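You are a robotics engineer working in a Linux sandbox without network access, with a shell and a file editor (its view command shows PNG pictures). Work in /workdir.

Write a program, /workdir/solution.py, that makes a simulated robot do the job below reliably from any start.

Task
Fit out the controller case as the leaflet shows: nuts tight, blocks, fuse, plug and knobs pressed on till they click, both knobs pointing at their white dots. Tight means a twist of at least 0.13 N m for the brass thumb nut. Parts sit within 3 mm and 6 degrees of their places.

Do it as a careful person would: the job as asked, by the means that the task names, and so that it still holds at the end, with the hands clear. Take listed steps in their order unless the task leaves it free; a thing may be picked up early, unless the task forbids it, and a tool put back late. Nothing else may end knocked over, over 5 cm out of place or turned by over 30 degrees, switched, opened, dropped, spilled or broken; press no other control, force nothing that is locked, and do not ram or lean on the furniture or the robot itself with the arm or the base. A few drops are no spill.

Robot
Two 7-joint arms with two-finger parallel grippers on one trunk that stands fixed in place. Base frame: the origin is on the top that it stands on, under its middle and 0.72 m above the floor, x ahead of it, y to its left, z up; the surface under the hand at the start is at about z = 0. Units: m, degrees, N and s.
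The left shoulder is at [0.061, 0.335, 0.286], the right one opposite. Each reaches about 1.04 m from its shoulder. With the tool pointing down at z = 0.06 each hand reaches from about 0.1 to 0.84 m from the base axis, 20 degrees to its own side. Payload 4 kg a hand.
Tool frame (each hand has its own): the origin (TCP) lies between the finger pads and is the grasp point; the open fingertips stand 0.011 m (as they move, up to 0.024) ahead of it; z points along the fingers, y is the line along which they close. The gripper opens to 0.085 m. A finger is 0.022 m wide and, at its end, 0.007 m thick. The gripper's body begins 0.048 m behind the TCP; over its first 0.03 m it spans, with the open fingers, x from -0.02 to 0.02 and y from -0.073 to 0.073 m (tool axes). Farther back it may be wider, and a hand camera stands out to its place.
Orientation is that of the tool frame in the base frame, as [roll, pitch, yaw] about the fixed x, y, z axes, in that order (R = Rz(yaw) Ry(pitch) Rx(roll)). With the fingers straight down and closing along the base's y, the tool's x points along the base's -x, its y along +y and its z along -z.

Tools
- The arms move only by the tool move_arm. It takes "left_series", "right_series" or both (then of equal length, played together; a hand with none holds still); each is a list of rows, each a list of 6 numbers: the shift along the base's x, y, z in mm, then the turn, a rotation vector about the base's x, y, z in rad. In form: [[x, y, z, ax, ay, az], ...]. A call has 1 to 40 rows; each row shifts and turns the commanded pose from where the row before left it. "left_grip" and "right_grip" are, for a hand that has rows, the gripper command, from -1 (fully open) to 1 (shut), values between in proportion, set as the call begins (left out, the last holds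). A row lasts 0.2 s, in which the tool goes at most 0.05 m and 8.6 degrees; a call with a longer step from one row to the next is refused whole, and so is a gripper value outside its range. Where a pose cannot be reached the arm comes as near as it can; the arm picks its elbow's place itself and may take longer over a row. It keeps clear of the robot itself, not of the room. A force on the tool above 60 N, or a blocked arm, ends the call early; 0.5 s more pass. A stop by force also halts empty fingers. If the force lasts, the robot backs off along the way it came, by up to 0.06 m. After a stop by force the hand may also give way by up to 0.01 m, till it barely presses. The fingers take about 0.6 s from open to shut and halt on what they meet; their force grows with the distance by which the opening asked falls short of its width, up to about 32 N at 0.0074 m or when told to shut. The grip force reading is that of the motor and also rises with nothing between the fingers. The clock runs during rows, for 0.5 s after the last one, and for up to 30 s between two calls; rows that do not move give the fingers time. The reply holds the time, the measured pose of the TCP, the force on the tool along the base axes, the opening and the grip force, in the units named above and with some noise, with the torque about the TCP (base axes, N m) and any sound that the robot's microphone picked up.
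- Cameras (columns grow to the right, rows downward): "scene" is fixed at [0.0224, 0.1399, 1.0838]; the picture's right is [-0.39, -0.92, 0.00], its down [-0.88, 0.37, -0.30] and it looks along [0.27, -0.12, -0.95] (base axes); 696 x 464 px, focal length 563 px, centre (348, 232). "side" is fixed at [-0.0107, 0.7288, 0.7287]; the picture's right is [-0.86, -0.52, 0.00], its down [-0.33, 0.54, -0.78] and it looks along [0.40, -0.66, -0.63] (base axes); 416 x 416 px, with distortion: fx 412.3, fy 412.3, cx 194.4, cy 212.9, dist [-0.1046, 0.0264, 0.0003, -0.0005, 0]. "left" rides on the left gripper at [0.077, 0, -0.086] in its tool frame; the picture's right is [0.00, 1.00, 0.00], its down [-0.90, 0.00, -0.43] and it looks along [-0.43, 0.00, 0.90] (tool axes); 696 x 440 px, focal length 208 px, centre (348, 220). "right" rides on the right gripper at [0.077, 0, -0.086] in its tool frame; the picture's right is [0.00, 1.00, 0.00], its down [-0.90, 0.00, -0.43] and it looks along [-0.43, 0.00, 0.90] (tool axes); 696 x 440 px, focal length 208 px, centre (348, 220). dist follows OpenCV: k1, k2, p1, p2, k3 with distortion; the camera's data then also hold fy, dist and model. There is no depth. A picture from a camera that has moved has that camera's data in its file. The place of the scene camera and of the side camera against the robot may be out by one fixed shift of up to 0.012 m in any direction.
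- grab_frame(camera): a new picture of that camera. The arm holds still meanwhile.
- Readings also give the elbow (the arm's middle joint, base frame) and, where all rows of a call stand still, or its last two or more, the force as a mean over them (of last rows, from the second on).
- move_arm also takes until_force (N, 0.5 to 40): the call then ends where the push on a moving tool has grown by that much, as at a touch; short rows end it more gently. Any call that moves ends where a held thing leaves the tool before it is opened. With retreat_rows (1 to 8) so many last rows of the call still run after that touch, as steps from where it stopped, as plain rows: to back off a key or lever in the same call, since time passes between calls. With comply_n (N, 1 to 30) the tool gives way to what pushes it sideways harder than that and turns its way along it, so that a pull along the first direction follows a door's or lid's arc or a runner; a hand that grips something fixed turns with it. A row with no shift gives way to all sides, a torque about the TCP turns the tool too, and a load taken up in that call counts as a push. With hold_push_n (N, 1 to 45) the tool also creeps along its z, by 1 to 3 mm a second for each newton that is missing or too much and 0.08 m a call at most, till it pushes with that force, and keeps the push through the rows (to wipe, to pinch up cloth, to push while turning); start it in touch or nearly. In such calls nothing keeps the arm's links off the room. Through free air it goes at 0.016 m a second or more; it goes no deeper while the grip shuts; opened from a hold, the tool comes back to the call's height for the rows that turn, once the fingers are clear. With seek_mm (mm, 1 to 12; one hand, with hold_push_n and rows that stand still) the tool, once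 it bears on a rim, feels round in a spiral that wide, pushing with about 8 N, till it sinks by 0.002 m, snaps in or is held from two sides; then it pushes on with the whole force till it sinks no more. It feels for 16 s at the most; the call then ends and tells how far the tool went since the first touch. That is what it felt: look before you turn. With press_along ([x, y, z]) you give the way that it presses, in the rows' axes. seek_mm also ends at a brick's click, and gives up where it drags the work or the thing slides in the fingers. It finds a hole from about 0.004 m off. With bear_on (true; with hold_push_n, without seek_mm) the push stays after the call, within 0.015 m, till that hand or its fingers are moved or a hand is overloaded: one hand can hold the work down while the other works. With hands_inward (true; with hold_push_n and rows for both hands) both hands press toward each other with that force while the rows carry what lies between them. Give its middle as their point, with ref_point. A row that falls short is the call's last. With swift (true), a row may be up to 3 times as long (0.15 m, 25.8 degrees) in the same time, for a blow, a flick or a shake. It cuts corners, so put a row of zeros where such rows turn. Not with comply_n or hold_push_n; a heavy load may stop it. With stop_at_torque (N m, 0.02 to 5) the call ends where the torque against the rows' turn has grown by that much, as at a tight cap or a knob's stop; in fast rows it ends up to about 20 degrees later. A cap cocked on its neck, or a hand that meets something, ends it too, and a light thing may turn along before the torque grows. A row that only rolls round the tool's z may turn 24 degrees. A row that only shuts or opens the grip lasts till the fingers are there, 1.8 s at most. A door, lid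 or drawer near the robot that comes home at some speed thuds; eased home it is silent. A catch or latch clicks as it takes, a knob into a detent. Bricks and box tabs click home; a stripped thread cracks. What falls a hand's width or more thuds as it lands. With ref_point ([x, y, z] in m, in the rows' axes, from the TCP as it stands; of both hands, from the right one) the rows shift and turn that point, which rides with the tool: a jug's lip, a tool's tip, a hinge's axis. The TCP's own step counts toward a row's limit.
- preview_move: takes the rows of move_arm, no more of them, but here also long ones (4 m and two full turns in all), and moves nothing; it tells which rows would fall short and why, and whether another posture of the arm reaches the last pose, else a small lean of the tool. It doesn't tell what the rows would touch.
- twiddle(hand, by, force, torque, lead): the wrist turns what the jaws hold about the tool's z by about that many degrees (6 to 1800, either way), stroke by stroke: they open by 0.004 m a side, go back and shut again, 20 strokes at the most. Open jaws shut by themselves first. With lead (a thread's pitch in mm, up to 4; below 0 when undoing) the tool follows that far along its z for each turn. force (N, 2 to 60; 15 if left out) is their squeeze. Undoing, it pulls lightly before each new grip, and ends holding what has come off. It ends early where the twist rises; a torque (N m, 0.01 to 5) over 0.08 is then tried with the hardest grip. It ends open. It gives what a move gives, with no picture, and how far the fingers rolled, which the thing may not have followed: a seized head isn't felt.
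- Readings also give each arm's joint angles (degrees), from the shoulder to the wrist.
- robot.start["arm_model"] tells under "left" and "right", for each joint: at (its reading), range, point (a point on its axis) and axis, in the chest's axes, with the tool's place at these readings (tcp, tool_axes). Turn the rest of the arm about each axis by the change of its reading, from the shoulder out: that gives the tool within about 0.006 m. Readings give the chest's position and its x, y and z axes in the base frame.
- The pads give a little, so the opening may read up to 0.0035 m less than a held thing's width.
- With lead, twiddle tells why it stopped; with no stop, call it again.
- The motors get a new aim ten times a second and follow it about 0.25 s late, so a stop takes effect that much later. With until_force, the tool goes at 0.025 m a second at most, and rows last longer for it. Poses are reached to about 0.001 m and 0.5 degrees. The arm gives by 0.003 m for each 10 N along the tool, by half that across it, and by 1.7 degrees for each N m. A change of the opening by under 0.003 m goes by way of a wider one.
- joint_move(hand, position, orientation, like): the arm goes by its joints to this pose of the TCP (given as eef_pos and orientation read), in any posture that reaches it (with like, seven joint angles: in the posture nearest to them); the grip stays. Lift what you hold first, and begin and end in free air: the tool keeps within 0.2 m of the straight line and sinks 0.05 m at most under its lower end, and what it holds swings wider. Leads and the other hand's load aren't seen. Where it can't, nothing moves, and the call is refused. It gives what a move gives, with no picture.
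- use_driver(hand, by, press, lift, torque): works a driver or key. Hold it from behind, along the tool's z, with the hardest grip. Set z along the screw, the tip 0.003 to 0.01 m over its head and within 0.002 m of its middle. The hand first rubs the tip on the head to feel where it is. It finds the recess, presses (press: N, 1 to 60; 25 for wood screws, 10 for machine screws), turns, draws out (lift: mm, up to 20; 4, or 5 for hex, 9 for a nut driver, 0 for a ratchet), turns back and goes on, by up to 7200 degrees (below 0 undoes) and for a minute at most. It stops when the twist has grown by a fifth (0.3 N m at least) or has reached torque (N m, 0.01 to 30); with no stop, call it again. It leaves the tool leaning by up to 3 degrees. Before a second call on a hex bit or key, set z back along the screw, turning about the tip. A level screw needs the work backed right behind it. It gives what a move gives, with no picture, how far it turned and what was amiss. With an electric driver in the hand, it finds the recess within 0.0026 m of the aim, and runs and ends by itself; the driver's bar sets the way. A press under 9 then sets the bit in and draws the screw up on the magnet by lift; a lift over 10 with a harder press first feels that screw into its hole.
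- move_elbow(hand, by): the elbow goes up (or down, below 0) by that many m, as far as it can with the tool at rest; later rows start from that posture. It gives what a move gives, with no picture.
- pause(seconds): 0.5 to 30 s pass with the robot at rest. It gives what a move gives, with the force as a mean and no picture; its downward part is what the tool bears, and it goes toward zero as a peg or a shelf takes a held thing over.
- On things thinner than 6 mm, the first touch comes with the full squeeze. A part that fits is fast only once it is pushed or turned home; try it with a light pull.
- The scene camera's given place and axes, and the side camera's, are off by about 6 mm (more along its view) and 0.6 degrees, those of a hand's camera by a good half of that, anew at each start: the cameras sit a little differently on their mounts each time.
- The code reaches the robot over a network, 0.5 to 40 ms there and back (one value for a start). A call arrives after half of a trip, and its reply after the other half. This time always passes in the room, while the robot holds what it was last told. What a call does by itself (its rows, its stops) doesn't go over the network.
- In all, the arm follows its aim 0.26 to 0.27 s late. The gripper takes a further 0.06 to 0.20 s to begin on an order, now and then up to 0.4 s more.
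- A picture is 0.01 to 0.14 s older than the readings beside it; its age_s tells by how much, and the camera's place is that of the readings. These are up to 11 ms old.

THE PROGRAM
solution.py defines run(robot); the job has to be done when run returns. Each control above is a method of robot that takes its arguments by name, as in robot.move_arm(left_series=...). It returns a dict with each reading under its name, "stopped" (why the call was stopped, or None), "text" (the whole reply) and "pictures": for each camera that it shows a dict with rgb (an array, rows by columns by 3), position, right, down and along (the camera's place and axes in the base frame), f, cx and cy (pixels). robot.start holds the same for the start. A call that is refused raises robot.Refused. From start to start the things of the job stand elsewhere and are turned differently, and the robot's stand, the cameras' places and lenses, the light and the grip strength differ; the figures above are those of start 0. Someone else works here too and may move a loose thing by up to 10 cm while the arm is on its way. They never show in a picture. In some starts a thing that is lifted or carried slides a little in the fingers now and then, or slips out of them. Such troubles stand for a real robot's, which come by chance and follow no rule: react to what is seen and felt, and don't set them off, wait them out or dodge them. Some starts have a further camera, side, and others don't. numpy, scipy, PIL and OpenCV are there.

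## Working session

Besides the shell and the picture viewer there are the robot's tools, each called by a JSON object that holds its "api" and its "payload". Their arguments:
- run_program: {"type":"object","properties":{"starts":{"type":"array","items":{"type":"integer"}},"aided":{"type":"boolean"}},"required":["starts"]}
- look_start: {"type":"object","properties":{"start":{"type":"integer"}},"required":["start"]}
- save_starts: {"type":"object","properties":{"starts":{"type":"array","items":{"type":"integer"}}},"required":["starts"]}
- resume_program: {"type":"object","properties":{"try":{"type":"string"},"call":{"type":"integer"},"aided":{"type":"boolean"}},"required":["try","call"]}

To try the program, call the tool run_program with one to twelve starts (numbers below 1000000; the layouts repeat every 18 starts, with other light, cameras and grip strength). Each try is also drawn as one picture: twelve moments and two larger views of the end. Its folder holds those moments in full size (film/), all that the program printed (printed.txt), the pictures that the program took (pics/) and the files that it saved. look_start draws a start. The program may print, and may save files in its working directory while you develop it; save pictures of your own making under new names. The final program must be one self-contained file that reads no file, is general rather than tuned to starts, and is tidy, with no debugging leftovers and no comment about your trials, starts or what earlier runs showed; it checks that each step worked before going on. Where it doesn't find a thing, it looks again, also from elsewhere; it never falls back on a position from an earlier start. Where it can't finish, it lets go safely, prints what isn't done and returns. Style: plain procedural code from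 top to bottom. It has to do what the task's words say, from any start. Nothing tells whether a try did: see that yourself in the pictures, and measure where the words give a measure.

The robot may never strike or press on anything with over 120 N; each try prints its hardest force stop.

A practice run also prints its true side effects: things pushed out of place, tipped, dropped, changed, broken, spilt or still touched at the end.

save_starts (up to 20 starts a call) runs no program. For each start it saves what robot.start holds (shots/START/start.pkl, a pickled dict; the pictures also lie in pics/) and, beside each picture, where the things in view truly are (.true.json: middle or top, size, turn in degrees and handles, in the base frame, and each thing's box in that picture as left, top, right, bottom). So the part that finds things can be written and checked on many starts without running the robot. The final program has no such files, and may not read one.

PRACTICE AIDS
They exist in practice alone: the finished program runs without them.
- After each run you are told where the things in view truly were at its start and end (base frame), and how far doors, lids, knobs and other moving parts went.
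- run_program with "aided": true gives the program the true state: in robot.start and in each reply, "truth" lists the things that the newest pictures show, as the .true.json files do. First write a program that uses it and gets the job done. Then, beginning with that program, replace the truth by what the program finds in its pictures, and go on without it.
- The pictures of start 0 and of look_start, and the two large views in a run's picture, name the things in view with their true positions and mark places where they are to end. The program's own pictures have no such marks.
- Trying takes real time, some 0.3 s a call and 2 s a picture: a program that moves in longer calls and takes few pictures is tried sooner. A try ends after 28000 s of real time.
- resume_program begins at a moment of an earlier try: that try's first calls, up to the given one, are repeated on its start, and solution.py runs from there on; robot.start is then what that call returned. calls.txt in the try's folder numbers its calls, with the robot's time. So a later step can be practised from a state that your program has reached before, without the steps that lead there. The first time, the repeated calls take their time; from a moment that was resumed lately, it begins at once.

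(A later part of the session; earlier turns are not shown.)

```bash
cd /workdir; cat src/c_look.py src/c_see.py src/d_shape.py
```

```text
# ---------------------------------------------------------------- taking pictures

LENS = np.array([77.0, 0.0, -86.0])


def take_picture(hand):
    """A view from this hand's camera, once the arm has settled."""
    act("pause", seconds=0.5)
    return view_of(S.robot.grab_frame(camera=hand)["pictures"][hand], hand)


def in_sight(eye, target, boxes):
    ray = np.linspace(target + (0, 0, 12), eye, 50)[3:]
    return distance(np.c_[ray, np.zeros(len(ray))], boxes) > 0


def vantage(hand, eyes, target, yaws):
    """The cost and pose of the handiest way to see the target with the camera at one of the eyes."""
    boxes, balls, now = obstacles(hand), gripper(85), joints(hand)
    options = []
    for eye in eyes:
        if target[2] < 50 and not in_sight(eye, target, boxes):
            continue
        for yaw, lean in itertools.product(yaws, (0, 20, 40, -20)):
            T = turn("z", yaw) @ turn("y", -lean) @ DOWN
            T[:3, 3] = eye - T[:3, :3] @ LENS
            x, y, z = T[:3, :3].T @ (target - eye)
            if T[2, 3] > HOVER - 25 and -0.45 < x / z < 0.15 and abs(y) < 0.8 * z:
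                q = solve(hand, T)
                if q is not None and abs(q[4]) < 70:
                    options.append((np.abs(q - now).max() + abs(lean) + norm(target - eye) / 2, q, T))
    for cost, q, T in sorted(options, key=lambda option: option[0]):
        if clearance(hand, q, balls, boxes) > 15 and any(routes(hand, now, q, balls, boxes)):
            return cost + 70 * (hand != S.working), T
    return np.inf, None


def look(target, eyes, hands, yaws=range(0, 360, 30)):
    """A view of the target from one of the eyes, or None if no hand gets there."""
    (_, T), hand = min(((vantage(hand, eyes, target, yaws), hand) for hand in hands), key=lambda pair: pair[0][0])
    if T is None:
        return None
    try:
        take_turn(hand)
        rise(hand)
        travel(hand, T)
    except Trouble as trouble:
        print(f"looking: {trouble}")
        return None
    return take_picture(hand)


def look_around(target, heights, count):
    """Up to count views of the target from well different directions."""
    start = np.random.uniform(0, 45)
    eyes = np.vstack([apply(flat(*target[:2], start), circle(radius * height, 8, height))
                      for radius in (0.3, 0.55, 0.85) for height in heights])
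    views = []
    while len(views) < count:
        view = look(target, eyes, [views[0].hand] if views else S.hands)
        view = view or look(target, eyes, S.hands)
        if view is None:
            break
        views.append(view)
        rays, taken = eyes - target, camera(view)[:3, 3] - target
        eyes = eyes[rays @ taken < np.cos(np.radians(25)) * norm(rays, axis=1) * norm(taken)]
    return views


# ---------------------------------------------------------------- pictures

def view_of(picture, hand=None):
    """A picture with its camera. A hand's camera is placed by the tool's reading, and its fingers are masked."""
    given = shift(*np.array(picture["position"]) * 1000)
    given[:3, :3] = np.transpose([picture["right"], picture["down"], picture["along"]])
    rgb = picture["rgb"][:360 if hand else None].astype(np.float32)
    view = SimpleNamespace(rgb=rgb, given=given, hand=hand, f=picture["f"], free=np.ones(rgb.shape[:2], np.float32),
                           centre=np.float32([picture["cx"], picture["cy"]]) - 0.5, hues={}, key=None)
    if hand:
        view.given = where(hand) @ shift(*LENS) @ turn("y", -25.5) @ turn("z", 90)
        balls = gripper(opening(hand))
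        for side in (-1, 1):
            finger = balls[(balls[:, 3] == 0) & (balls[:, 1] * side >= 0), :3]
            for piece in (finger[finger[:, 2] > -25], finger[finger[:, 2] < -10]):
                hull = cv2.convexHull(project(view, apply(where(hand), piece)).astype(np.int32))
                cv2.fillConvexPoly(view.free, hull, 0)
        view.free = cv2.erode(view.free, np.ones((7, 7)))
    return view


def camera(view):
    return view.given @ S.mount[view.hand]


def project(view, points):
    T = camera(view)
    p = (points - T[:3, 3]) @ T[:3, :3]
    return p[..., :2] / np.maximum(p[..., 2:], 1e-3) * view.f + view.centre


def ground(view, pixels, z):
    """Where the rays through these pixels meet the level plane at height z."""
    T = camera(view)
    rays = (np.asarray(pixels) - view.centre) / view.f @ T[:3, :2].T + T[:3, 2]
    return T[:3, 3] + rays * (z - T[2, 3]) / np.minimum(rays[..., 2:], -1e-3)


def sample(image, pixels):
    """The image's values at a 2-D array of pixel positions; zero outside."""
    pixels = np.clip(pixels, -9, 9999).astype(np.float32)
    return cv2.remap(image, pixels[..., 0], pixels[..., 1], cv2.INTER_LINEAR)


def plane(T, half_x, half_y, step):
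    """A raster of points in the x-y plane of a frame, x along its columns."""
    x, y = np.meshgrid(np.arange(-half_x, half_x + step / 2, step), np.arange(-half_y, half_y + step / 2, step))
    return apply(T, np.stack([x, y, 0 * x], -1))


def sweep(feature, points, step, pattern, half, yaws):
    """The best score and flat pose of a pattern(x, y) on a feature map over a raster of points."""
    best = (-np.inf, None)
    for yaw in yaws:
        local = plane(turn("z", -yaw), half, half, step)
        template = pattern(local[..., 0], local[..., 1]).astype(np.float32)
        _, score, _, (i, j) = cv2.minMaxLoc(cv2.matchTemplate(feature, template, cv2.TM_CCORR))
        if score > best[0]:
            x, y, z = points[j + len(local) // 2, i + len(local) // 2]
            best = (score, flat(x, y, yaw, z))
    return best



# ---------------------------------------------------------------- the case

def rim_pattern(x, y):
    d = np.abs(np.maximum(np.abs(x) - 136.5, np.abs(y) - 87))
    line, beside = d < 3.5, (d > 7) & (d < 16)
    return line / line.sum() - beside / beside.sum()


def guess_case(views):
    """The pose of the likeliest rim, a bright line in the blue channel, with the dark glands at its -x end; or None."""
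    points, guesses = plane(shift(450, 0, RIM), 600, 900, 3), []
    for view in views:
        pixels = project(view, points)
        blue = np.log(sample(view.rgb[..., 2], pixels) + 20)
        ridge = np.clip(cv2.morphologyEx(blue, cv2.MORPH_TOPHAT, np.ones((5, 5))), 0, 0.25)
        ridge *= cv2.erode(sample(view.free, pixels), np.ones((5, 5)))
        guesses.append(sweep(ridge, points, 3, rim_pattern, 183, np.arange(-90, 90, 2)))
    score, T = max(guesses, key=lambda guess: guess[0])
    dark = np.vstack([grid((-165, -155), range(-60, 30, 8), [45]), grid((-125, -118), (58, 66), [50])])
    ends, lighter = apply(at_height(T, 0), [dark, dark * (-1, -1, 1)]), 0
    for view in views:
        light = np.log(sample(view.rgb, project(view, ends)) + 20).mean(2)
        lighter += ((light[1] - light[0]) * sample(view.free, project(view, ends)).min(0)).sum()
    return None if score < 0.05 else at_height(T, 0) @ turn("z", 180 * (lighter < 0))


def hole_in(view, T, reach):
    """The pixel of a lid screw hole near the origin of T, or None."""
    step, size = 0.4, 5.2
    pixels = project(view, plane(T, size + reach, size + reach, step))
    n = len(pixels) // 2
    if sample(view.free, pixels)[n - 6:n + 7, n - 6:n + 7].min() < 1:
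        return None
    template = blur((norm(plane(np.eye(4), size, size, step), axis=2) >= 2.6).astype(np.float32), 1.5)
    match = cv2.matchTemplate(sample(view.rgb.sum(2), pixels), template, cv2.TM_CCOEFF_NORMED)
    _, score, _, (i, j) = cv2.minMaxLoc(match)
    if score < 0.65 or min(i, j) == 0 or max(i, j) == len(match) - 1:
        return None
    fine = [(c - a) / (2 * (2 * b - a - c) + 1e-9) for a, b, c in (match[j, i - 1:i + 2], match[j - 1:j + 2, i])]
    return project(view, apply(T, np.r_[(np.array([i, j]) + fine) * step - reach, 0]))


def calibrate(views, case):
    """Fit the cameras' true seats on the hands, and the case's pose, to the four lid screw holes."""
    x = np.r_[case[:2, 3], heading(case[:2, 0]), np.zeros(12)]

    def residuals(x):
        S.mount["left"], S.mount["right"] = nudge(x[3:].reshape(2, 6))
        return np.concatenate([project(view, apply(flat(*x[:3]), hole)) - pixel for view, hole, pixel in seen]
                              + [x[3:] / np.tile(np.repeat((27, 2.7), 3), 2)])

    S.mount.update(left=np.eye(4), right=np.eye(4))
    for reach, scale in ((16, 3), (6, 0.5), (2, 0.2)):
        seen = [(view, hole, hole_in(view, flat(*x[:3]) @ shift(*hole), reach)) for view in views for hole in CASE_HOLES]
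        seen = [sighting for sighting in seen if sighting[2] is not None]
        if any(sum(view.hand == hand for view, _, _ in seen) < 8 for hand in S.hands):
            return None
        x = least_squares(residuals, x, loss="soft_l1", f_scale=scale).x
    return flat(*x[:3]) if np.median(np.abs(residuals(x))) < 0.4 else None


# ---------------------------------------------------------------- shapes

def edges(corners, left, right, sharp=1, tone=0, step=2.5):
    """Samples along a line of corners: place, run, normals of the faces on either side, and looks.

    A line that isn't sharp shows only on the outline; tone is 1 where its left is the brighter side.
    """
    samples = []
    for a, b in zip(corners, corners[1:]):
        a, run, count = np.array(a), np.subtract(b, a), int(np.ceil(norm(np.subtract(b, a)) / step))
        outward = np.cross(run / norm(run), left) if right is None else right
        samples += [np.r_[a + run * (i + 0.5) / count, run / count, left, outward, sharp, tone, 1]
                    for i in range(count)]
    return np.array(samples)


def ring(corners):
    return np.vstack([corners, corners[:1]])


def oblong(x, y):
    return np.array([[x, -y, 0], [x, y, 0], [-x, y, 0], [-x, -y, 0]]) / 2


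def prism(corners, low, high, ribs=1.0, step=2.5):
    """The edges of an upright prism; ribs tells how much those between its sides show."""
    sides = np.cross(np.diff(ring(corners), axis=0), (0, 0, 1))
    sides /= norm(sides, axis=1, keepdims=True)
    return np.vstack([edges(ring(corners + (0, 0, high)), (0, 0, 1), None, step=step),
                      edges(ring(corners + (0, 0, low))[::-1], (0, 0, -1), None, step=step)]
                     + [edges([p + (0, 0, low), p + (0, 0, high)], sides[i - 1], sides[i], ribs, 0, step)
                        for i, p in enumerate(corners)])


def mark(corners, T, tone, step=2.5, weight=1.0):
    """The border of a brighter (tone 1) or darker (tone -1) patch in the x-y plane of T."""
    return edges(apply(T, ring(corners)), T[:3, 2], T[:3, 2], weight, tone, step)


def band(corners, z, tone):
    """The line round a prism above which it is brighter."""
    normals = np.cross(np.diff(ring(corners), axis=0), (0, 0, 1))
    return np.vstack([edges(ring(corners)[i:i + 2] + (0, 0, z), n / norm(n), n / norm(n), 1, tone)
                      for i, n in enumerate(normals)])


def underside(z):
    return shift(z=z) @ turn("x", 180)


def block_shape(ways):
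    length = 9.2 * ways + 1
    pieces = [prism(oblong(15, length), -10.5, 10.5), mark(oblong(8.4, length - 5), underside(-10.5), -1)]
    for y in 9.2 * (np.arange(ways) - (ways - 1) / 2):
        pieces.append(mark(circle(2.7, 8), shift(0, y, 10.5), 1))
        pieces += [mark(oblong(5, 5), shift(7.5 * s, y, 4) @ turn("y", 90 * s), -1) for s in (-1, 1)]
    return pieces


def nut_shape():
    collar = prism(circle(5.9, 12), -7.5, -3.5, 0)
    collar[:, 14] = 0.35
    return [prism(circle(8.8, 20), -3.2, 7.5, 0.4, 3), collar[collar[:, 2] < -4],
            mark(circle(2.6, 8), shift(z=7.5), -1, weight=2.5), mark(circle(2.6, 8), underside(-7.5), -1, weight=2.5)]


def knob_shape():
    rim = ring(circle(5.3, 16, 9.5) * (-1, -1, 1))[1:-1]
    return [prism(circle(7.1, 16), -9.5, 9.5, 0, 3), band(circle(7.1, 16), 8, 1),
            edges(rim, (0, 0, 1), (0, 0, 1), 1, -1), mark(circle(3, 8), underside(-9.5), -1),
            edges([(-5.5, -0.9, 9.5), (0, -0.9, 9.5), (0, 0.9, 9.5), (-5.5, 0.9, 9.5)], (0, 0, 1), (0, 0, 1), 1, 1, 1)]


def board_shape():
    pieces = [edges(ring(oblong(203, 155)), (0, 0, 1), (0, 0, -1), step=8)]
    pieces += [mark(circle(7, 12), shift(*p), 1, 4) for p in RINGS]
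    pieces += [mark(circle(2.85, 8), shift(*p), 1) for p in DOTS]
    pieces += [mark(oblong(7, 22.6 if y == 0 else 32), shift(-81, y, 7.7), 1, 4) for y in (-52, 0, 52)]
    pieces += [mark(circle(8, 12), shift(x, y, 33), 1, 4) for x, y in ((14, 39), (8, 60))]
    return [piece - np.r_[SINK, np.zeros(12)] for piece in pieces]


SHAPE = {kind: np.vstack(pieces).astype(np.float32) for kind, pieces in {
    "block4": block_shape(4), "block3": block_shape(3), "nut": nut_shape(), "knob": knob_shape(),
    "fuse": [prism(oblong(13, 16), -11, 11), band(oblong(13, 16), 8, 1), mark(oblong(1.8, 9), shift(z=11), -1),
             mark(oblong(7, 10), underside(-11), -1)],
    "plug": [prism(oblong(13, 21), -9, 9), mark(oblong(7, 15), underside(-9), -1)],
    "board": board_shape(),
    "leaflet": [edges(apply(turn("y", -63) @ shift(148.5), ring(oblong(297, 420))), turn("y", -63)[:3, 2],
                      -turn("y", -63)[:3, 2], step=12)]}.items()}


# ---------------------------------------------------------------- colours and edges in a picture

# Hues against the bench's wood, as log(red / green) and log(yellow / blue).
HUES = {"wood": (0, 0), "green": (-0.33, -0.14), "pink": (0.33, -0.12), "brass": (0.06, 0.3),
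        "grey": (-0.06, -0.18), "blue": (-0.2, -0.36), "orange": (0.26, 0.18)}
PAINT = {"block4": ["green"], "block3": ["green"], "fuse": ["pink", "white", "black"], "nut": ["brass"],
         "knob": ["black", "white"], "plug": ["white", "black"], "board": ["blue"], "leaflet": ["white"]}
COLOURS = ("green", "pink", "brass", "black", "white")


def blur(image, sigma):
    return cv2.GaussianBlur(image, (0, 0), sigma)


def slopes(image):
    return [cv2.Sobel(image, cv2.CV_32F, *axis, scale=1 / 8) for axis in ((1, 0), (0, 1))]


def tones(rgb):
    r, g, b = np.moveaxis(np.log(rgb + 15), -1, 0)
    return np.stack([(r + g + b) / 3, r - g, (r + g) / 2 - b], -1)


def learn_wood(views):
    """The colour of the bench beside the case, as this camera shows it."""
    points = apply(S.case, grid(np.arange(-150, 100, 10), np.r_[-260:-140:10, 150:260:10], [0]))[None]
    seen = [tones(sample(view.rgb, project(view, points)))[sample(view.free, project(view, points)) > 0.99]
            for view in views]
    S.wood[views[0].hand] = np.median(np.vstack(seen), axis=0)


def hues(view):
    """For each colour, how much each pixel looks like it, from 0 to 1."""
    if not view.hues:
        colour = tones(blur(view.rgb, 0.8)) - S.wood[view.hand]
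        nearness = np.stack([-((colour[..., 1:] - np.float32(h)) ** 2).sum(2) / 0.012 for h in HUES.values()])
        nearness = np.exp(nearness - nearness.max(0))
        shares = dict(zip(HUES, nearness / nearness.sum(0)))
        wood = np.average(colour[..., 0], weights=shares["wood"] * view.free + 1e-6)
        shares["white"] = shares["grey"] * np.clip(1.6 + 3.5 * (colour[..., 0] - wood), 0, 1)
        shares["black"] = shares.pop("grey") - shares["white"]
        view.hues = {name: (255 * share + 0.5).astype(np.uint8) for name, share in shares.items()}
    return view.hues


def hue(view, name):
    return hues(view)[name] / np.float32(255)


def window(view, p, radius):
    """The part of a view that shows what lies round a point."""
    pixels, size = project(view, p + grid(*[(-radius, radius)] * 3)), np.array(view.free.shape[::-1])
    low = np.clip(pixels.min(0), 0, size - 16).astype(int)
    high = np.clip(pixels.max(0), low + 16, size).astype(int)
    cut = np.s_[low[1]:high[1], low[0]:high[0]]
    return SimpleNamespace(**vars(view) | dict(rgb=view.rgb[cut], free=view.free[cut], centre=view.centre - low, key=None,
                                               hues={name: share[cut] for name, share in hues(view).items()}))


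def edge_maps(view, kind, sigma):
    """Per pixel: the run of edges (as a doubled angle), the slope of brightness, and that of the kind's paint."""
    if view.key != (kind, sigma):
        x, y = slopes(blur(tones(view.rgb), 0.7) * np.float32([1, 1.2, 1.2]))
        energy = blur((x * x + y * y).sum(2), 2) + 0.02 ** 2
        run = np.dstack([(x * x - y * y).sum(2), 2 * (x * y).sum(2)]) / energy[..., None]
        run /= np.sqrt(norm(run, axis=2, keepdims=True) + 0.3)
        paint = slopes(blur(sum(hue(view, name) for name in PAINT[kind]), 0.7))
        maps = np.dstack([run, x[..., 0] / np.sqrt(energy), y[..., 0] / np.sqrt(energy), 2 * paint[0], 2 * paint[1]])
        view.maps = np.dstack([blur(maps * view.free[..., None], sigma) * (1 + sigma) ** 0.5, view.free])
        view.key = (kind, sigma)
    return view.maps


def evidence(kind, poses, views, sigma):
    """For each pose, in mm a view: how much of the shape's edges the views bear out, is in view, and faces them."""
    shape, sums = SHAPE[kind], 0
    for view in views:
        T = (inv(camera(view)) @ poses).astype(np.float32)
        place, run = (T[:, :3, :3] @ shape[:, i:i + 3].T for i in (0, 3))
        place += T[:, :3, 3:]
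        toward = -(T[:, :3, 3:] * T[:, :3, :3]).sum(1)
        toward /= norm(toward, axis=1, keepdims=True)
        left, right = toward @ shape[:, 6:9].T, toward @ shape[:, 9:12].T
        u, v = (place[:, i] / np.maximum(place[:, 2], 1) for i in (0, 1))
        du, dv = run[:, 0] - u * run[:, 2], run[:, 1] - v * run[:, 2]
        size = np.hypot(du, dv) + 1e-6
        du, dv = du / size, dv / size
        maps = np.moveaxis(sample(edge_maps(view, kind, sigma), np.stack([u, v], -1) * view.f + view.centre), -1, 0)
        rim = (left > 0).astype(np.float32) - (right > 0)
        weight = np.abs(rim) + shape[:, 12] * np.clip(3 * np.minimum(left, right), 0, 1)
        weight *= np.minimum(size, 1.3 * norm(shape[:, 3:6], axis=1)) * (toward[:, 2:] <= shape[:, 14])
        plain = maps[0] * (dv * dv - du * du) - 2 * maps[1] * du * dv
        signed = shape[:, 13] * (maps[2] * dv - maps[3] * du) + rim * (maps[4] * dv - maps[5] * du)
        answer = plain * (1 - 0.7 * np.abs(shape[:, 13])) + signed
        sums = sums + np.array([weight * maps[6] * answer, weight * maps[6], weight]).sum(2)
    return sums / len(views)


def merit(kind, poses, views, sigma):
    borne_out, in_view, _ = evidence(kind, poses, views, sigma)
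    return borne_out - 0.5 * in_view


def rated(kind, T, views):
    """A thing at this pose; its quality is about 1.3 where it truly is, and under 0.6 elsewhere."""
    borne_out, in_view, facing = evidence(kind, T[None], views, 0.5)[:, 0]
    return SimpleNamespace(kind=kind, T=T, merit=borne_out - 0.5 * in_view,
                           quality=borne_out / max(in_view, 0.55 * facing, 1))


def best_of(things):
    return max(things, key=lambda thing: thing.merit)


def polish(kind, T, views, spread, frame=np.eye(4), sigmas=(2, 1, 0.5)):
    """The thing at the pose near T that fits best; spread tells how far to try along and about the frame's axes."""
    spread, count = np.array(spread, float), 20 * np.count_nonzero(spread)
    for sigma in np.repeat(sigmas, 3):
        steps = np.r_[np.zeros((1, 6)), np.random.normal(size=(count, 6)) * spread]
        pivot = shift(*T[:3, 3]) @ shift(*-frame[:3, 3]) @ frame
        scores = merit(kind, pivot @ nudge(steps) @ inv(pivot) @ T, views, sigma)
        T = pivot @ nudge(steps[np.argsort(scores)[-4:]].mean(0)) @ inv(pivot) @ T
        spread *= 0.72
    return rated(kind, T, views)
```

```bash
cd /workdir; cat src/d_think.py src/d_where.py
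```

```text
# ---------------------------------------------------------------- recognising things

def in_case(points, margin=0):
    return (np.abs(apply(inv(S.case), points)[..., :2]) < np.add((136.5, 87), margin)).all(-1)


def floor_at(points):
    """The height of what lies under these points: the bench, the case's floor, or the board in it."""
    on_board = (np.abs(apply(inv(S.case), points)[..., :2] - BOARD_SEAT[:2]) < (102, 85)).all(-1) & bool(S.fitted)
    return np.where(on_board, BOARD_SEAT[2], 21 * in_case(points))


def shows(view, points):
    """Whether neither the fingers nor the case's walls hide these points."""
    eye, clear = camera(view)[:3, 3], sample(view.free, project(view, points)) > 0.99
    for z in (RIM, 55, 32):
        share = np.clip((z - points[..., 2:]) / (eye[2] - points[..., 2:]), 0, 1)
        clear &= in_case(points + share * (eye - points)) == in_case(points)
    return clear


def painted(views, points, colours, least=1):
    """For each colour, the share of the views that show it at each point, counted out of so many at least."""
    seen = [(view, shows(view, points), project(view, points)) for view in views]
    count = np.maximum(sum(clear for _, clear, _ in seen), least).astype(np.float32)
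    return [sum(clear * sample(hue(view, name), pixels) for view, clear, pixels in seen) / count for name in colours]


def blobs(views, centre, reach, colours):
    """For each colour, the places round the centre with a small patch of it; first the plain ones on bare wood."""
    points = plane(shift(*centre[:2]), reach, reach, 3)
    points[..., 2] = floor_at(points) + 9
    free = np.ones(points.shape[:2], bool)
    for frame, half, _ in zip(*fixtures([piece for thing in S.things if thing.kind == "board"
                                         for piece in thing_boxes(thing)])):
        free &= (np.abs(apply(frame, points)) > half + (3, 3, 6)).any(-1)
    found, (wood, *shares) = [], painted(views, points, ["wood", *colours])
    for share in shares:
        strength = (blur(share * free, 1.7) - 1.2 * blur(share * free, 7)) * free
        peaks = (strength == cv2.dilate(strength, np.ones((5, 5)))) & (strength > 0.07)
        found.append(points[peaks][np.argsort(-(strength * (0.1 + blur(wood, 7) ** 2))[peaks])])
    return found


def postures(kind):
    """The ways in which a part can rest, each as a list of poses on a floor at zero."""
    if kind in ROUND:
        ways = [(np.eye(4), 360 if kind == "knob" else 1), (turn("x", 180), 1), (turn("y", 90), 360)]
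        ways += [(turn("y", 50), 360)] if kind == "nut" else []
    else:
        ways = [(np.eye(4), 180), (turn("x", 180), 180), (turn("y", 90), 360), (turn("x", 90), 360)]
    if kind == "plug":
        ways += [(turn(axis, 45), 360) for axis in "xy"]
    return [np.array([flat(0, 0, yaw, height_of(kind, R) / 2) @ R for yaw in range(start, min(start + 180, span), 12)])
            for R, span in ways for start in range(0, span, 180)]


def right_way_round(part, views):
    """The part turned end for end where that fits better; a plug counts only with a lead leaving it."""
    options = [rated(part.kind, part.T @ turn(axis, angle), views) for axis, angle in zip("xxyz", (0, 180, 180, 180))]
    for option in options if part.kind == "plug" else ():
        lead = painted(views, apply(option.T, grid((-8, -10, -12, -14), [0], [4])[None]), ["orange"])[0].mean()
        option.merit += 100 * lead
        option.quality *= min(1, 0.5 + 5 * lead)
    return best_of(options)


def fit_part(kind, p, views):
    """The best-fitting part of this kind near a point: at rest on the floor, or else leaning."""
    steps, floor = np.linspace(-1, 1, 4) * (5 if "block" in kind else 3), floor_at(p)
    offsets = np.array([shift(*p[:2] + d, floor) for d in grid(steps, steps)])
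    views = [window(view, p, 40) for view in views]
    starts = []
    for poses in postures(kind):
        poses = (offsets[:, None] @ poses).reshape(-1, 4, 4)
        scores = merit(kind, poses, views, 1.5)
        starts.append((scores.max(), poses[scores.argmax()]))
    fits = [polish(kind, T, views, (1.5, 1.5, 0, 0, 0, 6)) for _, T in sorted(starts, key=lambda start: -start[0])[:4]]
    best = best_of(fits)
    if 0.4 < best.quality < 1.35 or kind == "plug":
        leaning = [polish(kind, shift(z=2) @ fit.T, views, (3, 3, 4, 12, 12, 8)) for fit in fits]
        best = best_of([best] + [fit for fit in leaning if fit.merit > 1.15 * best.merit + 8
                                 and fit.T[2, 3] - height_of(kind, fit.T) / 2 > floor - 3])
    return right_way_round(best, views)


def recognise(views, centre, wanted):
    """The loose parts near a point: all kinds close by, and those of the wanted kind's colour farther out too."""
    found = []
    for colour, places in zip(COLOURS, blobs(views, centre, 135, COLOURS)):
        kinds = [kind for kind in SIZE if PAINT[kind][0] == colour]
        for p in places[(wanted in kinds) | (norm((places - centre)[:, :2], axis=1) < 75) & ~in_case(places)][:10]:
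            if not any(other.quality > 1.2 and (np.abs(apply(inv(other.T), p)) < np.divide(SIZE[other.kind], 2)).all()
                       for other in found):
                found += [fit_part(kind, p, views) for kind in kinds]
    parts = []
    for part in sorted(found, key=lambda part: -part.merit):
        alone = all(apart(part, other) > 13 for other in parts + S.fitted[1:])
        if part.quality > 0.62 and alone and distance(np.r_[part.T[:3, 3], 2][None], fixtures()) > 0:
            parts.append(part)
    return parts


def apart(thing, other):
    return norm((thing.T - other.T)[:2, 3])


def board_pattern(x, y):
    d = np.maximum(np.abs(x) - 101.5, np.abs(y) - 77.5)
    inside, round_it = (d < 0) & (d > -25), (d > 0) & (d < 20)
    return inside / inside.sum() - round_it / round_it.sum()


def guess_board(views, centre, reach, z):
    """The level pose, up to half a turn, in which a board at this height covers the most blue."""
    points = plane(shift(*centre[:2], z), reach, reach, 4)
    return sweep(painted(views, points, ["blue"])[0], points, 4, board_pattern, 156, range(0, 180, 4))[1]


def fit_board(views, centre):
    """The best-fitting board round a point: flat on the bench, or else at any height and lean."""
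    fits = []
    for z, spread in ((3, (5, 5, 0, 0, 0, 2)), (34, (8, 8, 8, 8, 8, 3)), (70, (8, 8, 12, 10, 10, 3))):
        T = guess_board(views, centre, 300, z)
        fits += [polish("board", T @ turn("z", flip) @ shift(*SINK), views, spread, sigmas=(4, 2, 1, 0.5))
                 for flip in (0, 180)]
        if best_of(fits).quality > 1.2:
            break
    return best_of(fits)


def fit_leaflet(views):
    """The pose of the middle of the leaflet's lower edge, or None."""
    places = grid(range(130, 230, 6), range(-150, 151, 6), (-6, -3, 0, 3, 6))
    poses = np.array([S.case @ flat(*place) for place in places])
    views = [window(view, apply(S.case, (230, 0, 130)), 360) for view in views]
    scores = np.concatenate([merit("leaflet", batch, views, 2) for batch in np.array_split(poses, 10)])
    leaflet = polish("leaflet", poses[scores.argmax()], views, (3, 3, 0, 0, 0, 1.5))
    return leaflet.T if leaflet.merit > 60 else None


def trace_lead(views, centre, reach, step, share):
    """Bring the points of the plug's lead round this place up to date: those that this share of the views show."""
    side = np.arange(-reach - 20, reach + 21, step)
    cells = grid(side, side, np.arange(2, 96, step)).reshape(len(side), -1, 3) + np.r_[centre[:2], 0]
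    found = np.vstack([batch[painted(views, batch, ["orange"], min(len(views), 2 + len(views) // 5))[0] > share]
                       for batch in np.array_split(cells, 8)])
    found = np.unique(np.round(found / 3) * 3, axis=0)
    S.lead = np.vstack([S.lead[(np.abs(S.lead - centre)[:, :2] > reach).any(1)],
                        found[norm(found - apply(S.case, SWITCH), axis=1) < LEAD_REACH - 20]])


def clutter(views):
    """The places round the case that don't show as bare bench."""
    points = plane(shift(*S.case[:2, 3]), 600, 600, 5)
    return points[blur(painted(views, points, ["wood"])[0], 1) < 0.45][:, :2]


def pointing(T, view):
    """A standing knob's pose with -x along its pointer, and how well its face matches.

    The pointer runs on down the knob's side, which tells the most where that side faces the camera.
    """
    top, side = plane(np.eye(4), 8, 8, 0.4), plane(shift(-7.6) @ turn("y", 90), 4.5, 2.4, 0.3).reshape(-1, 3)
    r, grey = norm(top, axis=2), view.rgb.sum(2)
    face = blur(((r > 5.3) & (r < 7.1) | (np.abs(top[..., 1]) < 0.9) & (top[..., 0] < 0)).astype(np.float32), 1.3)
    patches = [(top[r < 6.4] + (0, 0, 9.5), face[r < 6.4]), (side, np.exp(-side[:, 1] ** 2))]

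    def matches(x):
        pose = T @ flat(x[0], x[1], 10 * x[2])
        return [np.nan_to_num(np.corrcoef(sample(grey, project(view, apply(pose, points)[None]))[0], shade)[0, 1])
                for points, shade in patches]

    x = max(grid([0], [0], range(36)), key=lambda x: matches(x)[0])
    facing = abs(wrap(heading(-apply(inv(T), camera(view)[:3, 3])) - 10 * x[2])) < 40
    x = minimize(lambda x: -np.dot(matches(x), (1, facing)), x, method="Nelder-Mead",
                 options={"initial_simplex": x + 0.4 * np.eye(4, 3), "xatol": 0.01}).x
    return T @ flat(*x[:2], 10 * x[2]), matches(x)[0]


# ---------------------------------------------------------------- finding the work

def case_views(hand):
    """Views of the case from three heights, with the wrist turned both ways."""
    take_turn(hand)
    middle, yaw = apply(S.case, (0, 0, RIM)), heading(S.case[:2, 0])
    first = min((1, -1), key=lambda s: vantage(hand, [apply(S.case, (0, -20 * s, 290))], middle, [yaw + 90 * s])[0])
    eyes = [(-60, -40, 400), (0, -20, 290), (0, -45, 226)]
    views = [look(middle, [apply(S.case, (x, y * s, z))], [hand], [yaw + 90 * s])
             for s, order in ((first, eyes), (-first, eyes[::-1])) for x, y, z in order]
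    return [view for view in views if view]


def find_case():
    """Find the case, and calibrate on it the camera of each hand that reaches it."""
    views = [view_of(S.robot.start["pictures"][name], name if name in SIDE else None) for name in ("scene", *SIDE)]
    for y in (0, -300, 300, -150, 150):
        S.case = guess_case(views)
        views = []
        if S.case is not None:
            S.rest = {hand: rest_posture(hand) for hand in SIDE}
            near = [hand for hand in SIDE if norm((S.case[:3, 3] - shoulder(hand))[:2]) < 800]
            shots = {hand: case_views(hand) for hand in near}
            S.hands = [hand for hand in near if len(shots[hand]) > 3]
            views = [view for hand in S.hands for view in shots[hand]]
            case = calibrate(views, S.case) if views else None
            if case is not None:
                S.case = case
                for hand in S.hands:
                    learn_wood(shots[hand])
                return views[::3]
        S.mount.update(left=np.eye(4), right=np.eye(4))
        S.hands = list(SIDE)
        views += look_around(np.array([400.0, y, RIM]), (450,), 2)
        views.append(view_of(S.robot.grab_frame(camera="scene")["pictures"]["scene"]))
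    raise Failure("the case wasn't found")


def survey(spots, views):
    """Look over the bench at these places round the case, and note where parts may lie."""
    views += [view for spot in spots for view in look_around(apply(S.case, (*spot, 0)), (340,), 1)]
    if not views:
        raise Trouble("the bench can't be looked over")
    if not S.fitted:
        board = SimpleNamespace(kind="board", T=guess_board(views, S.case[:3, 3], 700, 3) @ shift(*SINK), quality=0)
        S.things = [board] + [thing for thing in S.things if thing.kind != "board"]
    if S.leaflet is None:
        S.leaflet = fit_leaflet(views)
    S.clutter = clutter(views)
    trace_lead(views, apply(S.case, (-90, 150, 0)), 200, 3, 0.5)
    S.hints = {colour: list(places[:6]) for colour, places in zip(COLOURS, blobs(views, S.case[:3, 3], 540, COLOURS))}


def inspect(p, kind):
    """Look closely at a place and bring what is known of it up to date; gives the part of this kind there, or None."""
    views = look_around(p, (290,) if kind == "board" else (215, 280), 3)
    if len(views) < 2:
        found = []
    elif kind == "board":
        found = [board for board in [fit_board(views, p)] if board.quality > 0.8]
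    else:
        found = recognise(views, p, kind)
        trace_lead(views, p, 50, 2, 0.75)
    S.hints = {colour: [q for q in places if norm((q - p)[:2]) > 30] for colour, places in S.hints.items()}
    S.things = found + [thing for thing in S.things if norm(thing.T[:2, 3] - p[:2]) > 40
                        and all(apart(thing, other) > 13 for other in found)]
    there = [thing for thing in found if thing.kind == kind and norm(thing.T[:2, 3] - p[:2]) < 40]
    return best_of(there) if there else None


def locate(kind):
    """A loose part of this kind, just looked at from all sides."""
    for _ in range(4):
        for _ in range(8):
            known = sorted((thing for thing in S.things if thing.kind == kind),
                           key=lambda thing: norm((thing.T - where(S.working))[:2, 3]) - 300 * min(thing.quality, 1))
            places = [thing.T[:3, 3] for thing in known] + S.hints.get(PAINT[kind][0], [])
            thing = inspect(places[0], kind) if places else None
            if thing is not None:
                return thing
        survey(BENCH + [(-60, 0), (60, 0), (120, -230), (-100, 380)], [])
    raise Failure(f"no {kind} is to be seen")
```

```bash
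cd /workdir; cat src/e_job.py src/f_main.py
```

```text
# ---------------------------------------------------------------- choosing grasps

def upright(T):
    return T[2, 2] > 0.9


def lean_of(T):
    return np.degrees(np.arccos(np.clip(-T[2, 2], -1, 1)))


def height_of(kind, T):
    up = np.abs(T[2, :3])
    if kind in ROUND:
        up = np.array([norm(up[:2]), 0, up[2]])
    return min(up @ SIZE[kind], 17.6 if kind == "nut" else np.inf)


def spans(thing, firm):
    """Where the fingers can close on a thing: heading, width, offset along its side, and skew.

    A firm grasp is square and in the middle. The plug is pinched beside its lead, if not with the lead between.
    """
    R, size = thing.T[:3, :3], SIZE[thing.kind]
    if thing.kind in ROUND and abs(R[2, 2]) > 0.9:
        return [(across, size[0], 0, 0) for across in range(0, 360, 15)]
    loose = not firm and thing.kind not in ROUND + ("board",)
    offsets = [(0, -8, 8) if loose else (0,)] * 2 + [() if firm else (0,)]
    if thing.kind == "plug":
        offsets[0] = (-14, 14) if loose else ()
    if thing.kind == "board":
        offsets[1:] = (), ()
    return [(heading(R[:, i]) + flip + skew, size[i], offset, abs(skew)) for i in range(3) if abs(R[2, i]) < 0.5
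            for flip in (0, 180) for offset in offsets[i] for skew in ((0, -15, 15) if loose else (0,))]


def room(hand, T, gap, boxes):
    """The clearance at a low tool pose and at hover height over it; below zero if it won't do."""
    low, balls = solve(hand, T), gripper(gap)
    high = None if low is None else solve(hand, at_height(T, HOVER))
    if high is None or np.abs(high - low).max() > 45 or apply(T, balls[:, :3])[:, 2].min() < 1.5:
        return -1.0
    return min(clearance(hand, q, balls, boxes) for q in (low, high))


def under_lead(balls):
    """Whether any of the balls would lift the lead on its way up."""
    d = S.lead[:, None] - balls[:, :3]
    return ((norm(d[..., :2], axis=2) < balls[:, 3] + 7) & (d[..., 2] > -balls[:, 3] - 2)).any()


def grasps(thing, leans, firm):
    """The ways in which the hands can take a thing where it lies, the handiest first; more at random after troubles."""
    height, ways, body = height_of(thing.kind, thing.T), [], carried(thing.T, outline(thing.kind))
    tips = 12 if thing.kind == "board" else np.clip(height - 11, 3, 8) if upright(thing.T) else 2.5
    for hand in S.hands:
        boxes = obstacles(hand, thing)
        for (across, width, offset, skew), lean in itertools.product(spans(thing, firm), leans):
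            c, s = np.cos(np.radians(lean)), np.sin(np.radians(lean))
            middle = flat(*thing.T[:2, 3], across - 90, thing.T[2, 3] - height / 2 + tips + 9 * c + 11 * abs(s))
            for back in (0, 3, 6, 9) if lean and not upright(thing.T) else (0,):
                T = middle @ shift(offset - back * np.sign(s)) @ turn("y", -lean) @ DOWN @ shift(z=-15)
                for spare in (20, 12) if skew else (20, 12, 7):
                    free = room(hand, T, width + spare, boxes)
                    if free > 1 + spare / 5:
                        swept = np.vstack([body, carried(T, gripper(width + spare)), carried(T, gripper(width))])
                        cost = SNAG * (thing.kind != "plug" and under_lead(swept)) + 10 * (back + abs(offset) + skew)
                        cost += 4 * abs(lean) + 6 * (20 - spare) - 6 * min(free, 10) + 40 * (hand != S.working)
                        cost += np.abs(solve(hand, T) - joints(hand)).max() / 4 + np.random.uniform(0, 40 * S.troubles)
                        ways.append(SimpleNamespace(hand=hand, take=T, width=width, gap=width + spare, boxes=boxes,
                                                    grasp=gripped(thing, T), cost=cost,
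                                                    slack=6 if skew or thing.kind == "plug" else 1.5))
                        break
    return sorted(ways, key=lambda way: way.cost)


def gripped(thing, tool):
    """The thing's pose in the tool frame, once the fingers have centred and squared it."""
    H = inv(tool) @ thing.T
    H[1, 3] = 0
    axis = H[:3, np.abs(H[1, :3]).argmax()]
    if thing.kind in ROUND:
        axis = np.array([0, 1, 0]) - H[1, 2] * H[:3, 2]
    square = Rotation.align_vectors([[0, np.sign(axis[1]), 0]], [axis])[0]
    H[:3, :3] = square.as_matrix() @ H[:3, :3]
    return H


def bearing(p):
    """The direction in which a place lies from the switch, against the case's x."""
    return (heading(apply(inv(S.case), p) - SWITCH) + 90) % 360 - 90


def winding(plug, way, put):
    """The heading against the case's x in which the plug is left, counting whole turns of its lead."""
    bend = wrap(heading(plug.T[:2, 1]) - heading(S.case[:2, 1]) - bearing(plug.T[:3, 3]))
    near = apply(inv(plug.T), S.lead[norm(S.lead - plug.T[:3, 3], axis=1) < 40])
    if abs(bend) > 110 and near[:, 1].sum() * bend < 0:
        bend -= 360 * np.sign(bend)
    path = [links(way.hand, q)[2] for q in np.linspace(solve(way.hand, way.take), solve(way.hand, put), 12)]
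    return bearing(plug.T[:3, 3]) + bend + sum(wrap(heading(b[:2, 1]) - heading(a[:2, 1])) for a, b in zip(path, path[1:]))


def fitting_plan(thing, seats):
    """Cost, way and seat for bringing a thing straight to one of the seats."""
    plans = []
    for leans in ((0,), (15, -15, 30, -30), (45, -45)):
        for way, seat in itertools.product(grasps(thing, leans, True)[:60], seats):
            put = seat @ inv(way.grasp)
            free = room(way.hand, put, way.width + 8, way.boxes) if lean_of(put) <= STEEPEST[thing.kind] else -1
            if free < 1.5 or thing.kind == "plug" and abs(winding(thing, way, put)) > 150 + 50 * S.troubles:
                continue
            start, end = (SIDE[way.hand] * solve(way.hand, T)[6] for T in (way.take, put))
            cost = way.cost + 4 * lean_of(put) - 6 * min(free, 8) + abs(end - start) / 4
            if thing.kind != "nut" or -150 < end < -95:
                plans.append((cost, way, seat))
        if any(cost < 300 for cost, _, _ in plans):
            break
    return min(plans, key=lambda plan: plan[0], default=NO_PLAN)


def stretched_lead(spot):
    return np.linspace(np.r_[apply(S.case, SWITCH)[:2], 40], np.r_[spot[:2], 40], 60)


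def free_spots(thing):
    """Bare places on the bench, well apart, where a thing can be set down; the handiest first.

    The plug goes where its lead is nearly stretched and runs far from the other parts.
    """
    boxes, need = obstacles(S.working, thing), 140 if thing.kind == "board" else 45
    others = [other.T[:3, 3] for other in S.things if other is not thing]
    others += [p for colour, places in S.hints.items() if colour != "white" for p in places[:3]]
    taken = np.vstack([S.clutter] + [p[:2] for p in others + S.hints.get("white", [])[:2]])

    def cost(p):
        far = norm(p - S.case[:3, 3]) + norm(p - thing.T[:3, 3]) / 2
        if thing.kind != "plug":
            return far
        aside = min([80] + [norm((stretched_lead(p) - other)[:, :2], axis=1).min() for other in others])
        return far - 12 * aside - 8 * norm(p - apply(S.case, SWITCH))

    local = grid(np.arange(-200, 161, 20), np.arange(-400, 341, 20), [5])
    local = local[np.abs(local[:, 1]) > 125 + need]
    if thing.kind == "plug":
        local = np.vstack([circle(radius, 72, 5)[6:34] for radius in (250, 215)]) + np.r_[SWITCH[:2], 0]
    spots = []
    for p in sorted(apply(S.case, local), key=cost):
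        if len(spots) == 12 or any(norm(p[:2] - spot) < 40 for spot in spots):
            continue
        bare = min(distance(np.r_[p, 0][None], boxes), norm(taken - p[:2], axis=1).min()) > need
        if bare and (thing.kind == "plug" or not under_lead(np.r_[p, need][None])):
            spots.append(p[:2])
    return spots


def landing(thing, grasp, spot, yaw):
    """The pose in which a thing so held can be set down: upright, or as near to it as the wrist can tip it."""
    lean = wrap(heading((-grasp[2, 2], -grasp[0, 2])))
    while abs(lean) > 50:
        lean -= 90 * np.sign(lean)
    R = turn("z", yaw) @ turn("y", -lean) @ DOWN @ grasp
    R[:3, 3] = *spot, height_of(thing.kind, R) / 2
    return R


def staging_plan(thing, seats):
    """Cost, way and goal for moving a thing to a free spot, from which it can be brought to one of the seats if any."""
    ways, useless = grasps(thing, (0, 15, -15, 30, -30, 45, -45), False), set()
    for way in ways:
        way.cost += 400 * (1 - landing(thing, way.grasp, (0, 0), 0)[2, 2])
    pairs = itertools.product(sorted(ways, key=lambda way: way.cost)[:80], enumerate(free_spots(thing)))
    for way, (i, spot) in sorted(pairs, key=lambda pair: pair[0].cost + 25 * pair[1][0]):
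        for yaw in heading(way.take[:2, 1]) - 90 + np.array([0, 45, -45, 90, -90, 135, -135, 180]):
            goal = landing(thing, way.grasp, spot, yaw)
            put = goal @ inv(way.grasp)
            if i in useless or room(way.hand, put, way.width + 10, way.boxes) < 5:
                continue
            slack = (30 if upright(goal) else 90) + 30 * S.troubles
            if thing.kind == "plug" and abs(winding(thing, way, put) - bearing(goal[:3, 3])) > slack:
                continue
            there, thing.T = thing.T, goal
            good = not seats or not upright(goal) or fitting_plan(thing, seats) is not NO_PLAN
            thing.T = there
            if good:
                return way.cost, way, goal
            useless.add(i)
    return NO_PLAN


def neighbour(thing):
    """The loose part next to a thing, just looked at, or None."""
    near = [other for other in S.things if other is not thing and apart(other, thing) < 70]
    other = min(near, key=lambda other: apart(other, thing), default=None)
    return other and inspect(other.T[:3, 3], other.kind)


# ---------------------------------------------------------------- taking and setting down

def sink(hand, depth, force):
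    """Go straight down, or till something pushes back."""
    slide(hand, (0, 0, -depth), step=3.0, until_force=force)


def confirm(hand, thing):
    """Take a last look at a thing from just above it."""
    view = take_picture(hand)
    seen = polish(thing.kind, thing.T, [view], (1.5, 1.5, 0, 0, 0, 3))
    if seen.quality < 0.6 * thing.quality or apart(seen, thing) > 3:
        raise Trouble(f"the {thing.kind} isn't where it was")
    thing.T = pointing(seen.T, view)[0] if thing.kind == "knob" and upright(seen.T) else seen.T


def pick(thing, way):
    """Take the thing this way and lift it."""
    hand = way.hand
    take_turn(hand)
    grip(hand, way.gap)
    travel(hand, at_height(way.take, HOVER))
    step_to(hand, shift(z=45) @ way.take)
    before = thing.T
    confirm(hand, thing)
    spin = heading((thing.T @ inv(before))[:2, 0])
    if thing.kind in ROUND and abs(before[2, 2]) > 0.9:
        if thing.kind == "knob" and upright(before) and abs(spin) > 15:
            raise Trouble("the knob points elsewhere than it seemed to")
        spin = 0
    take = flat(*thing.T[:2, 3], spin) @ shift(*-before[:2, 3]) @ way.take
    step_to(hand, shift(z=28) @ take)
    sink(hand, 28, 5)
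    if norm(where(hand)[:3, 3] - take[:3, 3]) > 4.5:
        raise Trouble(f"the fingers met something beside the {thing.kind}")
    grip(hand, 0)
    if not -4.5 < opening(hand) - way.width < way.slack:
        grip(hand, way.gap)
        raise Trouble(f"the fingers didn't close on the {thing.kind} alone")
    thing.grasp, thing.gap, S.held = gripped(thing, where(hand)), opening(hand), thing
    if slide(hand, (0, 0, 20), step=4.0, until_force=12):
        let_go(hand, thing)
        raise Trouble(f"the {thing.kind} doesn't come free")
    S.clutter = S.clutter[norm(S.clutter - thing.T[:2, 3], axis=1) > (150 if thing.kind == "board" else 32)]
    rise(hand)


def check_hold(hand, thing):
    """See whether the held thing has slid; a small slide, which shows across the line of sight, is allowed for."""
    tool = where(hand)
    seen = polish(thing.kind, tool @ thing.grasp, [take_picture(hand)], (1.5, 0, 1.5, 0, 2.5, 0), tool)
    now, sight = inv(tool) @ seen.T, thing.grasp[:3, 3] - LENS
    across = np.cross((0, -1, 0), sight) / norm(sight)
    slid = across @ (now - thing.grasp)[:3, 3] / (across @ -tool[2, :3])
    tipped = np.degrees(Rotation.from_matrix((now @ inv(thing.grasp))[:3, :3]).magnitude())
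    if seen.quality < 0.45 or abs(slid) > 5 or tipped > (15 if thing.kind == "nut" else 7):
        raise Trouble(f"the {thing.kind} has shifted in the fingers")
    if abs(slid) > 1.5:
        thing.grasp = shift(*-slid * tool[2, :3]) @ thing.grasp


def bring(hand, thing, goal, above):
    """Carry the held thing to a height over its goal."""
    travel(hand, at_height(goal @ inv(thing.grasp), HOVER), thing)
    step_to(hand, shift(z=above) @ goal @ inv(thing.grasp))


def let_go(hand, thing):
    thing.T, S.held = where(hand) @ thing.grasp, None
    grip(hand, thing.gap + 9)
    slide(hand, (0, 0, 30), step=8.0)
    rise(hand)


def set_down(hand, thing, goal):
    bring(hand, thing, goal, 16)
    sink(hand, 22, 3)
    let_go(hand, thing)
    if thing.kind == "plug":
        S.lead = stretched_lead(thing.T[:3, 3])


def recover():
    """After a mishap: raise the hand, and put down what it holds."""
    hand, thing = S.working, S.held
    S.aim[hand] = where(hand)
    rise(hand)
    if thing is not None:
        boxes, now = obstacles(hand, thing), heading(where(hand)[:2, 1]) - 90
        for spot, yaw in itertools.product(free_spots(thing), (0, 45, -45, 90, -90, 135, -135, 180)):
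            goal = landing(thing, thing.grasp, spot, now + yaw)
            put = goal @ inv(thing.grasp)
            if room(hand, shift(z=8) @ put, thing.gap + 10, boxes) > 5:
                return set_down(hand, thing, goal)
        raise Trouble(f"there is no room to put the {thing.kind} down")


# ---------------------------------------------------------------- fitting

def over_seat(hand, thing, seat):
    return (where(hand) @ thing.grasp)[2, 3] - seat[2, 3]


def offer(hand, thing, seat, above):
    """Hold the part a little over its seat, allowing for how it sits in the fingers."""
    bring(hand, thing, seat, above + 10)
    check_hold(hand, thing)
    step_to(hand, shift(z=above) @ seat @ inv(thing.grasp))


def feel_in(hand, force, reach):
    """Feel round for the hole, and push the held part into it."""
    down = {} if lean_of(where(hand)) < 3 else {"press_along": [0, 0, -1]}
    rows(hand, [np.zeros(6)] * 2, hold_push_n=force, seek_mm=reach, **down)


def lay_board(hand, thing, seat):
    offer(hand, thing, seat, 20)
    sink(hand, 26, 7)
    if over_seat(hand, thing, seat) > 3:
        feel_in(hand, 7, 4)
    if over_seat(hand, thing, seat) > 4:
        raise Trouble("the board doesn't go over the studs")
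    let_go(hand, thing)


def twist_withstood(hand):
    """The most twist that the gripped nut withstands while the fingers turn on slowly over its facets."""
    twists = [0]
    roll(hand, 120, 3, stop_at_torque=0.25)
    while len(twists) < 25 and max(twists) < 0.2:
        roll(hand, 3, 3)
        twists.append(S.reply[hand + "_torque"][2])
    return max(twists)


def tighten(hand, home):
    """Run a started nut down stroke by stroke from this tool pose, and twist it tight."""
    seated, twists = False, []
    for _ in range(22):
        grip(hand, 25)
        roll(hand, 20 - (heading(home[:2, 1]) - heading(where(hand)[:2, 1]) + 20) % 360, 14)
        if twists and (twists[-1] > TIGHT + 0.04 or sum(twist >= TIGHT for twist in twists) > 2):
            return
        slide(hand, (home - S.aim[hand])[:3, 3])
        grip(hand, 0)
        if opening(hand) < 12:
            grip(hand, 25)
            raise Trouble("the nut is gone from its stud")
        if seated:
            twists.append(twist_withstood(hand))
            seated = twists[-1] > TIGHT / 2
        else:
            seated = roll(hand, 280, 14, stop_at_torque=0.1)
    grip(hand, 25)
    raise Failure("a nut didn't come tight")


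def screw_on(hand, thing, seat):
    """Set a nut on its stud, turn it till the thread holds against a pull, and tighten it."""
    offer(hand, thing, seat, 17)
    sink(hand, 17, 3)
    if over_seat(hand, thing, seat) > 6:
        feel_in(hand, 5, 3)
    T = where(hand) @ thing.grasp
    if norm(T[:2, 3] - seat[:2, 3]) > 3:
        raise Trouble("the nut came down beside its stud")
    home = flat(*(T + seat)[:2, 3] / 2, heading(where(hand)[:2, 1]) - 90, seat[2, 3] + 22) @ DOWN
    rows(hand, [[0, 0, 0, 0, 0, -np.radians(8)]] * 40, hold_push_n=4,
         ref_point=((T - where(hand))[:3, 3] / 1000).tolist())
    if slide(hand, (0, 0, 6), step=1.0, until_force=4) is None:
        raise Trouble("the nut's thread didn't take")
    thing.T, S.held = seat, None
    tighten(hand, home)
    rise(hand)


def press_on(hand, thing, seat):
    """Press a block, the fuse, a knob or the plug on till it clicks."""
    above = 20 if thing.kind == "knob" else 15
    offer(hand, thing, seat, above)
    S.clicked = False
    sink(hand, above + 7, 12)
    if not S.clicked:
        slide(hand, (0, 0, 3))
        feel_in(hand, 16, 3)
    if not S.clicked:
        raise Trouble(f"the {thing.kind} didn't click home")
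    slide(hand, (0, 0, -3))
    let_go(hand, thing)


def set_pointer(hand, thing, seat):
    """Look at a fitted knob from its dot's side, and turn it till it points there."""
    put, eyes = seat @ inv(thing.grasp), apply(seat, grid((-75, -95), (-12, 0, 12), (155, 180)))
    for _ in range(6):
        view = look(seat[:3, 3], eyes, [hand]) or look(seat[:3, 3], eyes, S.hands)
        if view is None:
            break
        T, match = pointing(polish("knob", seat, [view], (1, 1, 0, 0, 0, 0)).T, view)
        error = heading((inv(seat) @ T)[:2, 0])
        if match < 0.75:
            break
        if abs(error) < 3:
            return
        take_turn(hand)
        travel(hand, at_height(put, HOVER))
        step_to(hand, shift(z=22) @ put)
        sink(hand, 21, 5)
        grip(hand, 0)
        rows(hand, [[0, 0, 0, 0, 0, -np.radians(np.clip(error, -30, 30)) / 6]] * 6,
             ref_point=((seat - where(hand))[:3, 3] / 1000).tolist())
        grip(hand, 24)
        slide(hand, (0, 0, 25), step=8.0)
        rise(hand)
    raise Trouble("the knob doesn't point at its dot")


def check_seat(thing, seat):
    """See that a part sits at its seat, and note just where."""
    for count in (3 if thing.kind == "board" else 2, 3):
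        views = look_around(seat[:3, 3], (260,) if thing.kind == "board" else (230,), count)
        if views:
            seen = polish(thing.kind, seat, views, (1, 1, 1.5, 0, 0, 0 if thing.kind in ROUND else 1))
            off = inv(seat) @ seen.T
            if seen.quality > 0.6 and norm(off[:3, 3]) < 2.7 and abs(heading(off[:2, 0])) < 5:
                thing.T = seen.T
                return
    raise Trouble(f"the {thing.kind} doesn't sit right")


def advance(kind, seats):
    """Fasten a part of this kind, and give it with its hand and seat; or only move it, or what hinders it."""
    thing = locate(kind)
    (cost, way, goal), direct = fitting_plan(thing, seats), True
    if cost > SNAG / 2:
        staging = staging_plan(thing, seats)
        if staging[0] < cost - SNAG / 2:
            (cost, way, goal), direct = staging, False
    if way is None or cost > SNAG / 2 and S.cleared < 3:
        S.cleared += 1
        thing = locate("plug") if way else neighbour(thing) or thing
        (_, way, goal), direct = staging_plan(thing, []), False
    if way is None:
        raise Trouble(f"no hand can take the {kind} where it lies")
    pick(thing, way)
    if not direct:
        set_down(way.hand, thing, goal)
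        return None
    {"board": lay_board, "nut": screw_on}.get(kind, press_on)(way.hand, thing, goal)
    return way.hand, thing, goal


def fit(kind, seat):
    """Fetch a part of this kind and fit it at its seat."""
    yaws = {"nut": range(0, 360, 15), "block4": (0, 180), "block3": (0, 180), "fuse": (0, 180)}.get(kind, (0,))
    S.troubles = S.cleared = 0
    for _ in range(20):
        try:
            recover()
            fastened = advance(kind, [seat @ turn("z", yaw) for yaw in yaws])
            if fastened:
                hand, thing, goal = fastened
                if kind == "knob":
                    set_pointer(hand, thing, goal)
                check_seat(thing, goal)
                S.things = [other for other in S.things if other is not thing]
                S.fitted.append(thing)
                return
        except Trouble as trouble:
            print(f"{kind}: {trouble}")
            S.troubles += 1
    raise Failure(f"the {kind} couldn't be fitted")


# ---------------------------------------------------------------- the job

def run(robot):
    vars(S).update(robot=robot, reply=robot.start, clicked=False, working=None, held=None, case=None, leaflet=None,
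                   things=[], fitted=[], lead=np.zeros((0, 3)), wood={},
                   mount={name: np.eye(4) for name in (None, *SIDE)})
    S.aim = {hand: where(hand) for hand in SIDE}
    S.rest = {hand: joints(hand) for hand in SIDE}
    try:
        survey(BENCH, find_case())
        board = S.case @ shift(*BOARD_SEAT)
        fit("board", board @ shift(*SINK))
        for kind, place in STEPS:
            if kind != "nut" and S.fitted[-1].kind == "nut":
                check_seat(S.fitted[0], board @ shift(*SINK))
                board = S.fitted[0].T @ inv(shift(*SINK))
            fit(kind, board @ shift(*place))
        print("The case is fitted out.")
    except (Failure, Trouble) as failure:
        steps = ["board"] + [kind for kind, _ in STEPS]
        print(f"Stopped because {failure}. Not fitted: {', '.join(steps[len(S.fitted):])}.")
    for step in ([recover] if S.held else []) + [lambda: park("left"), lambda: park("right")]:
        try:
            step()
        except Trouble as trouble:
            print(f"Clearing away: {trouble}.")
```

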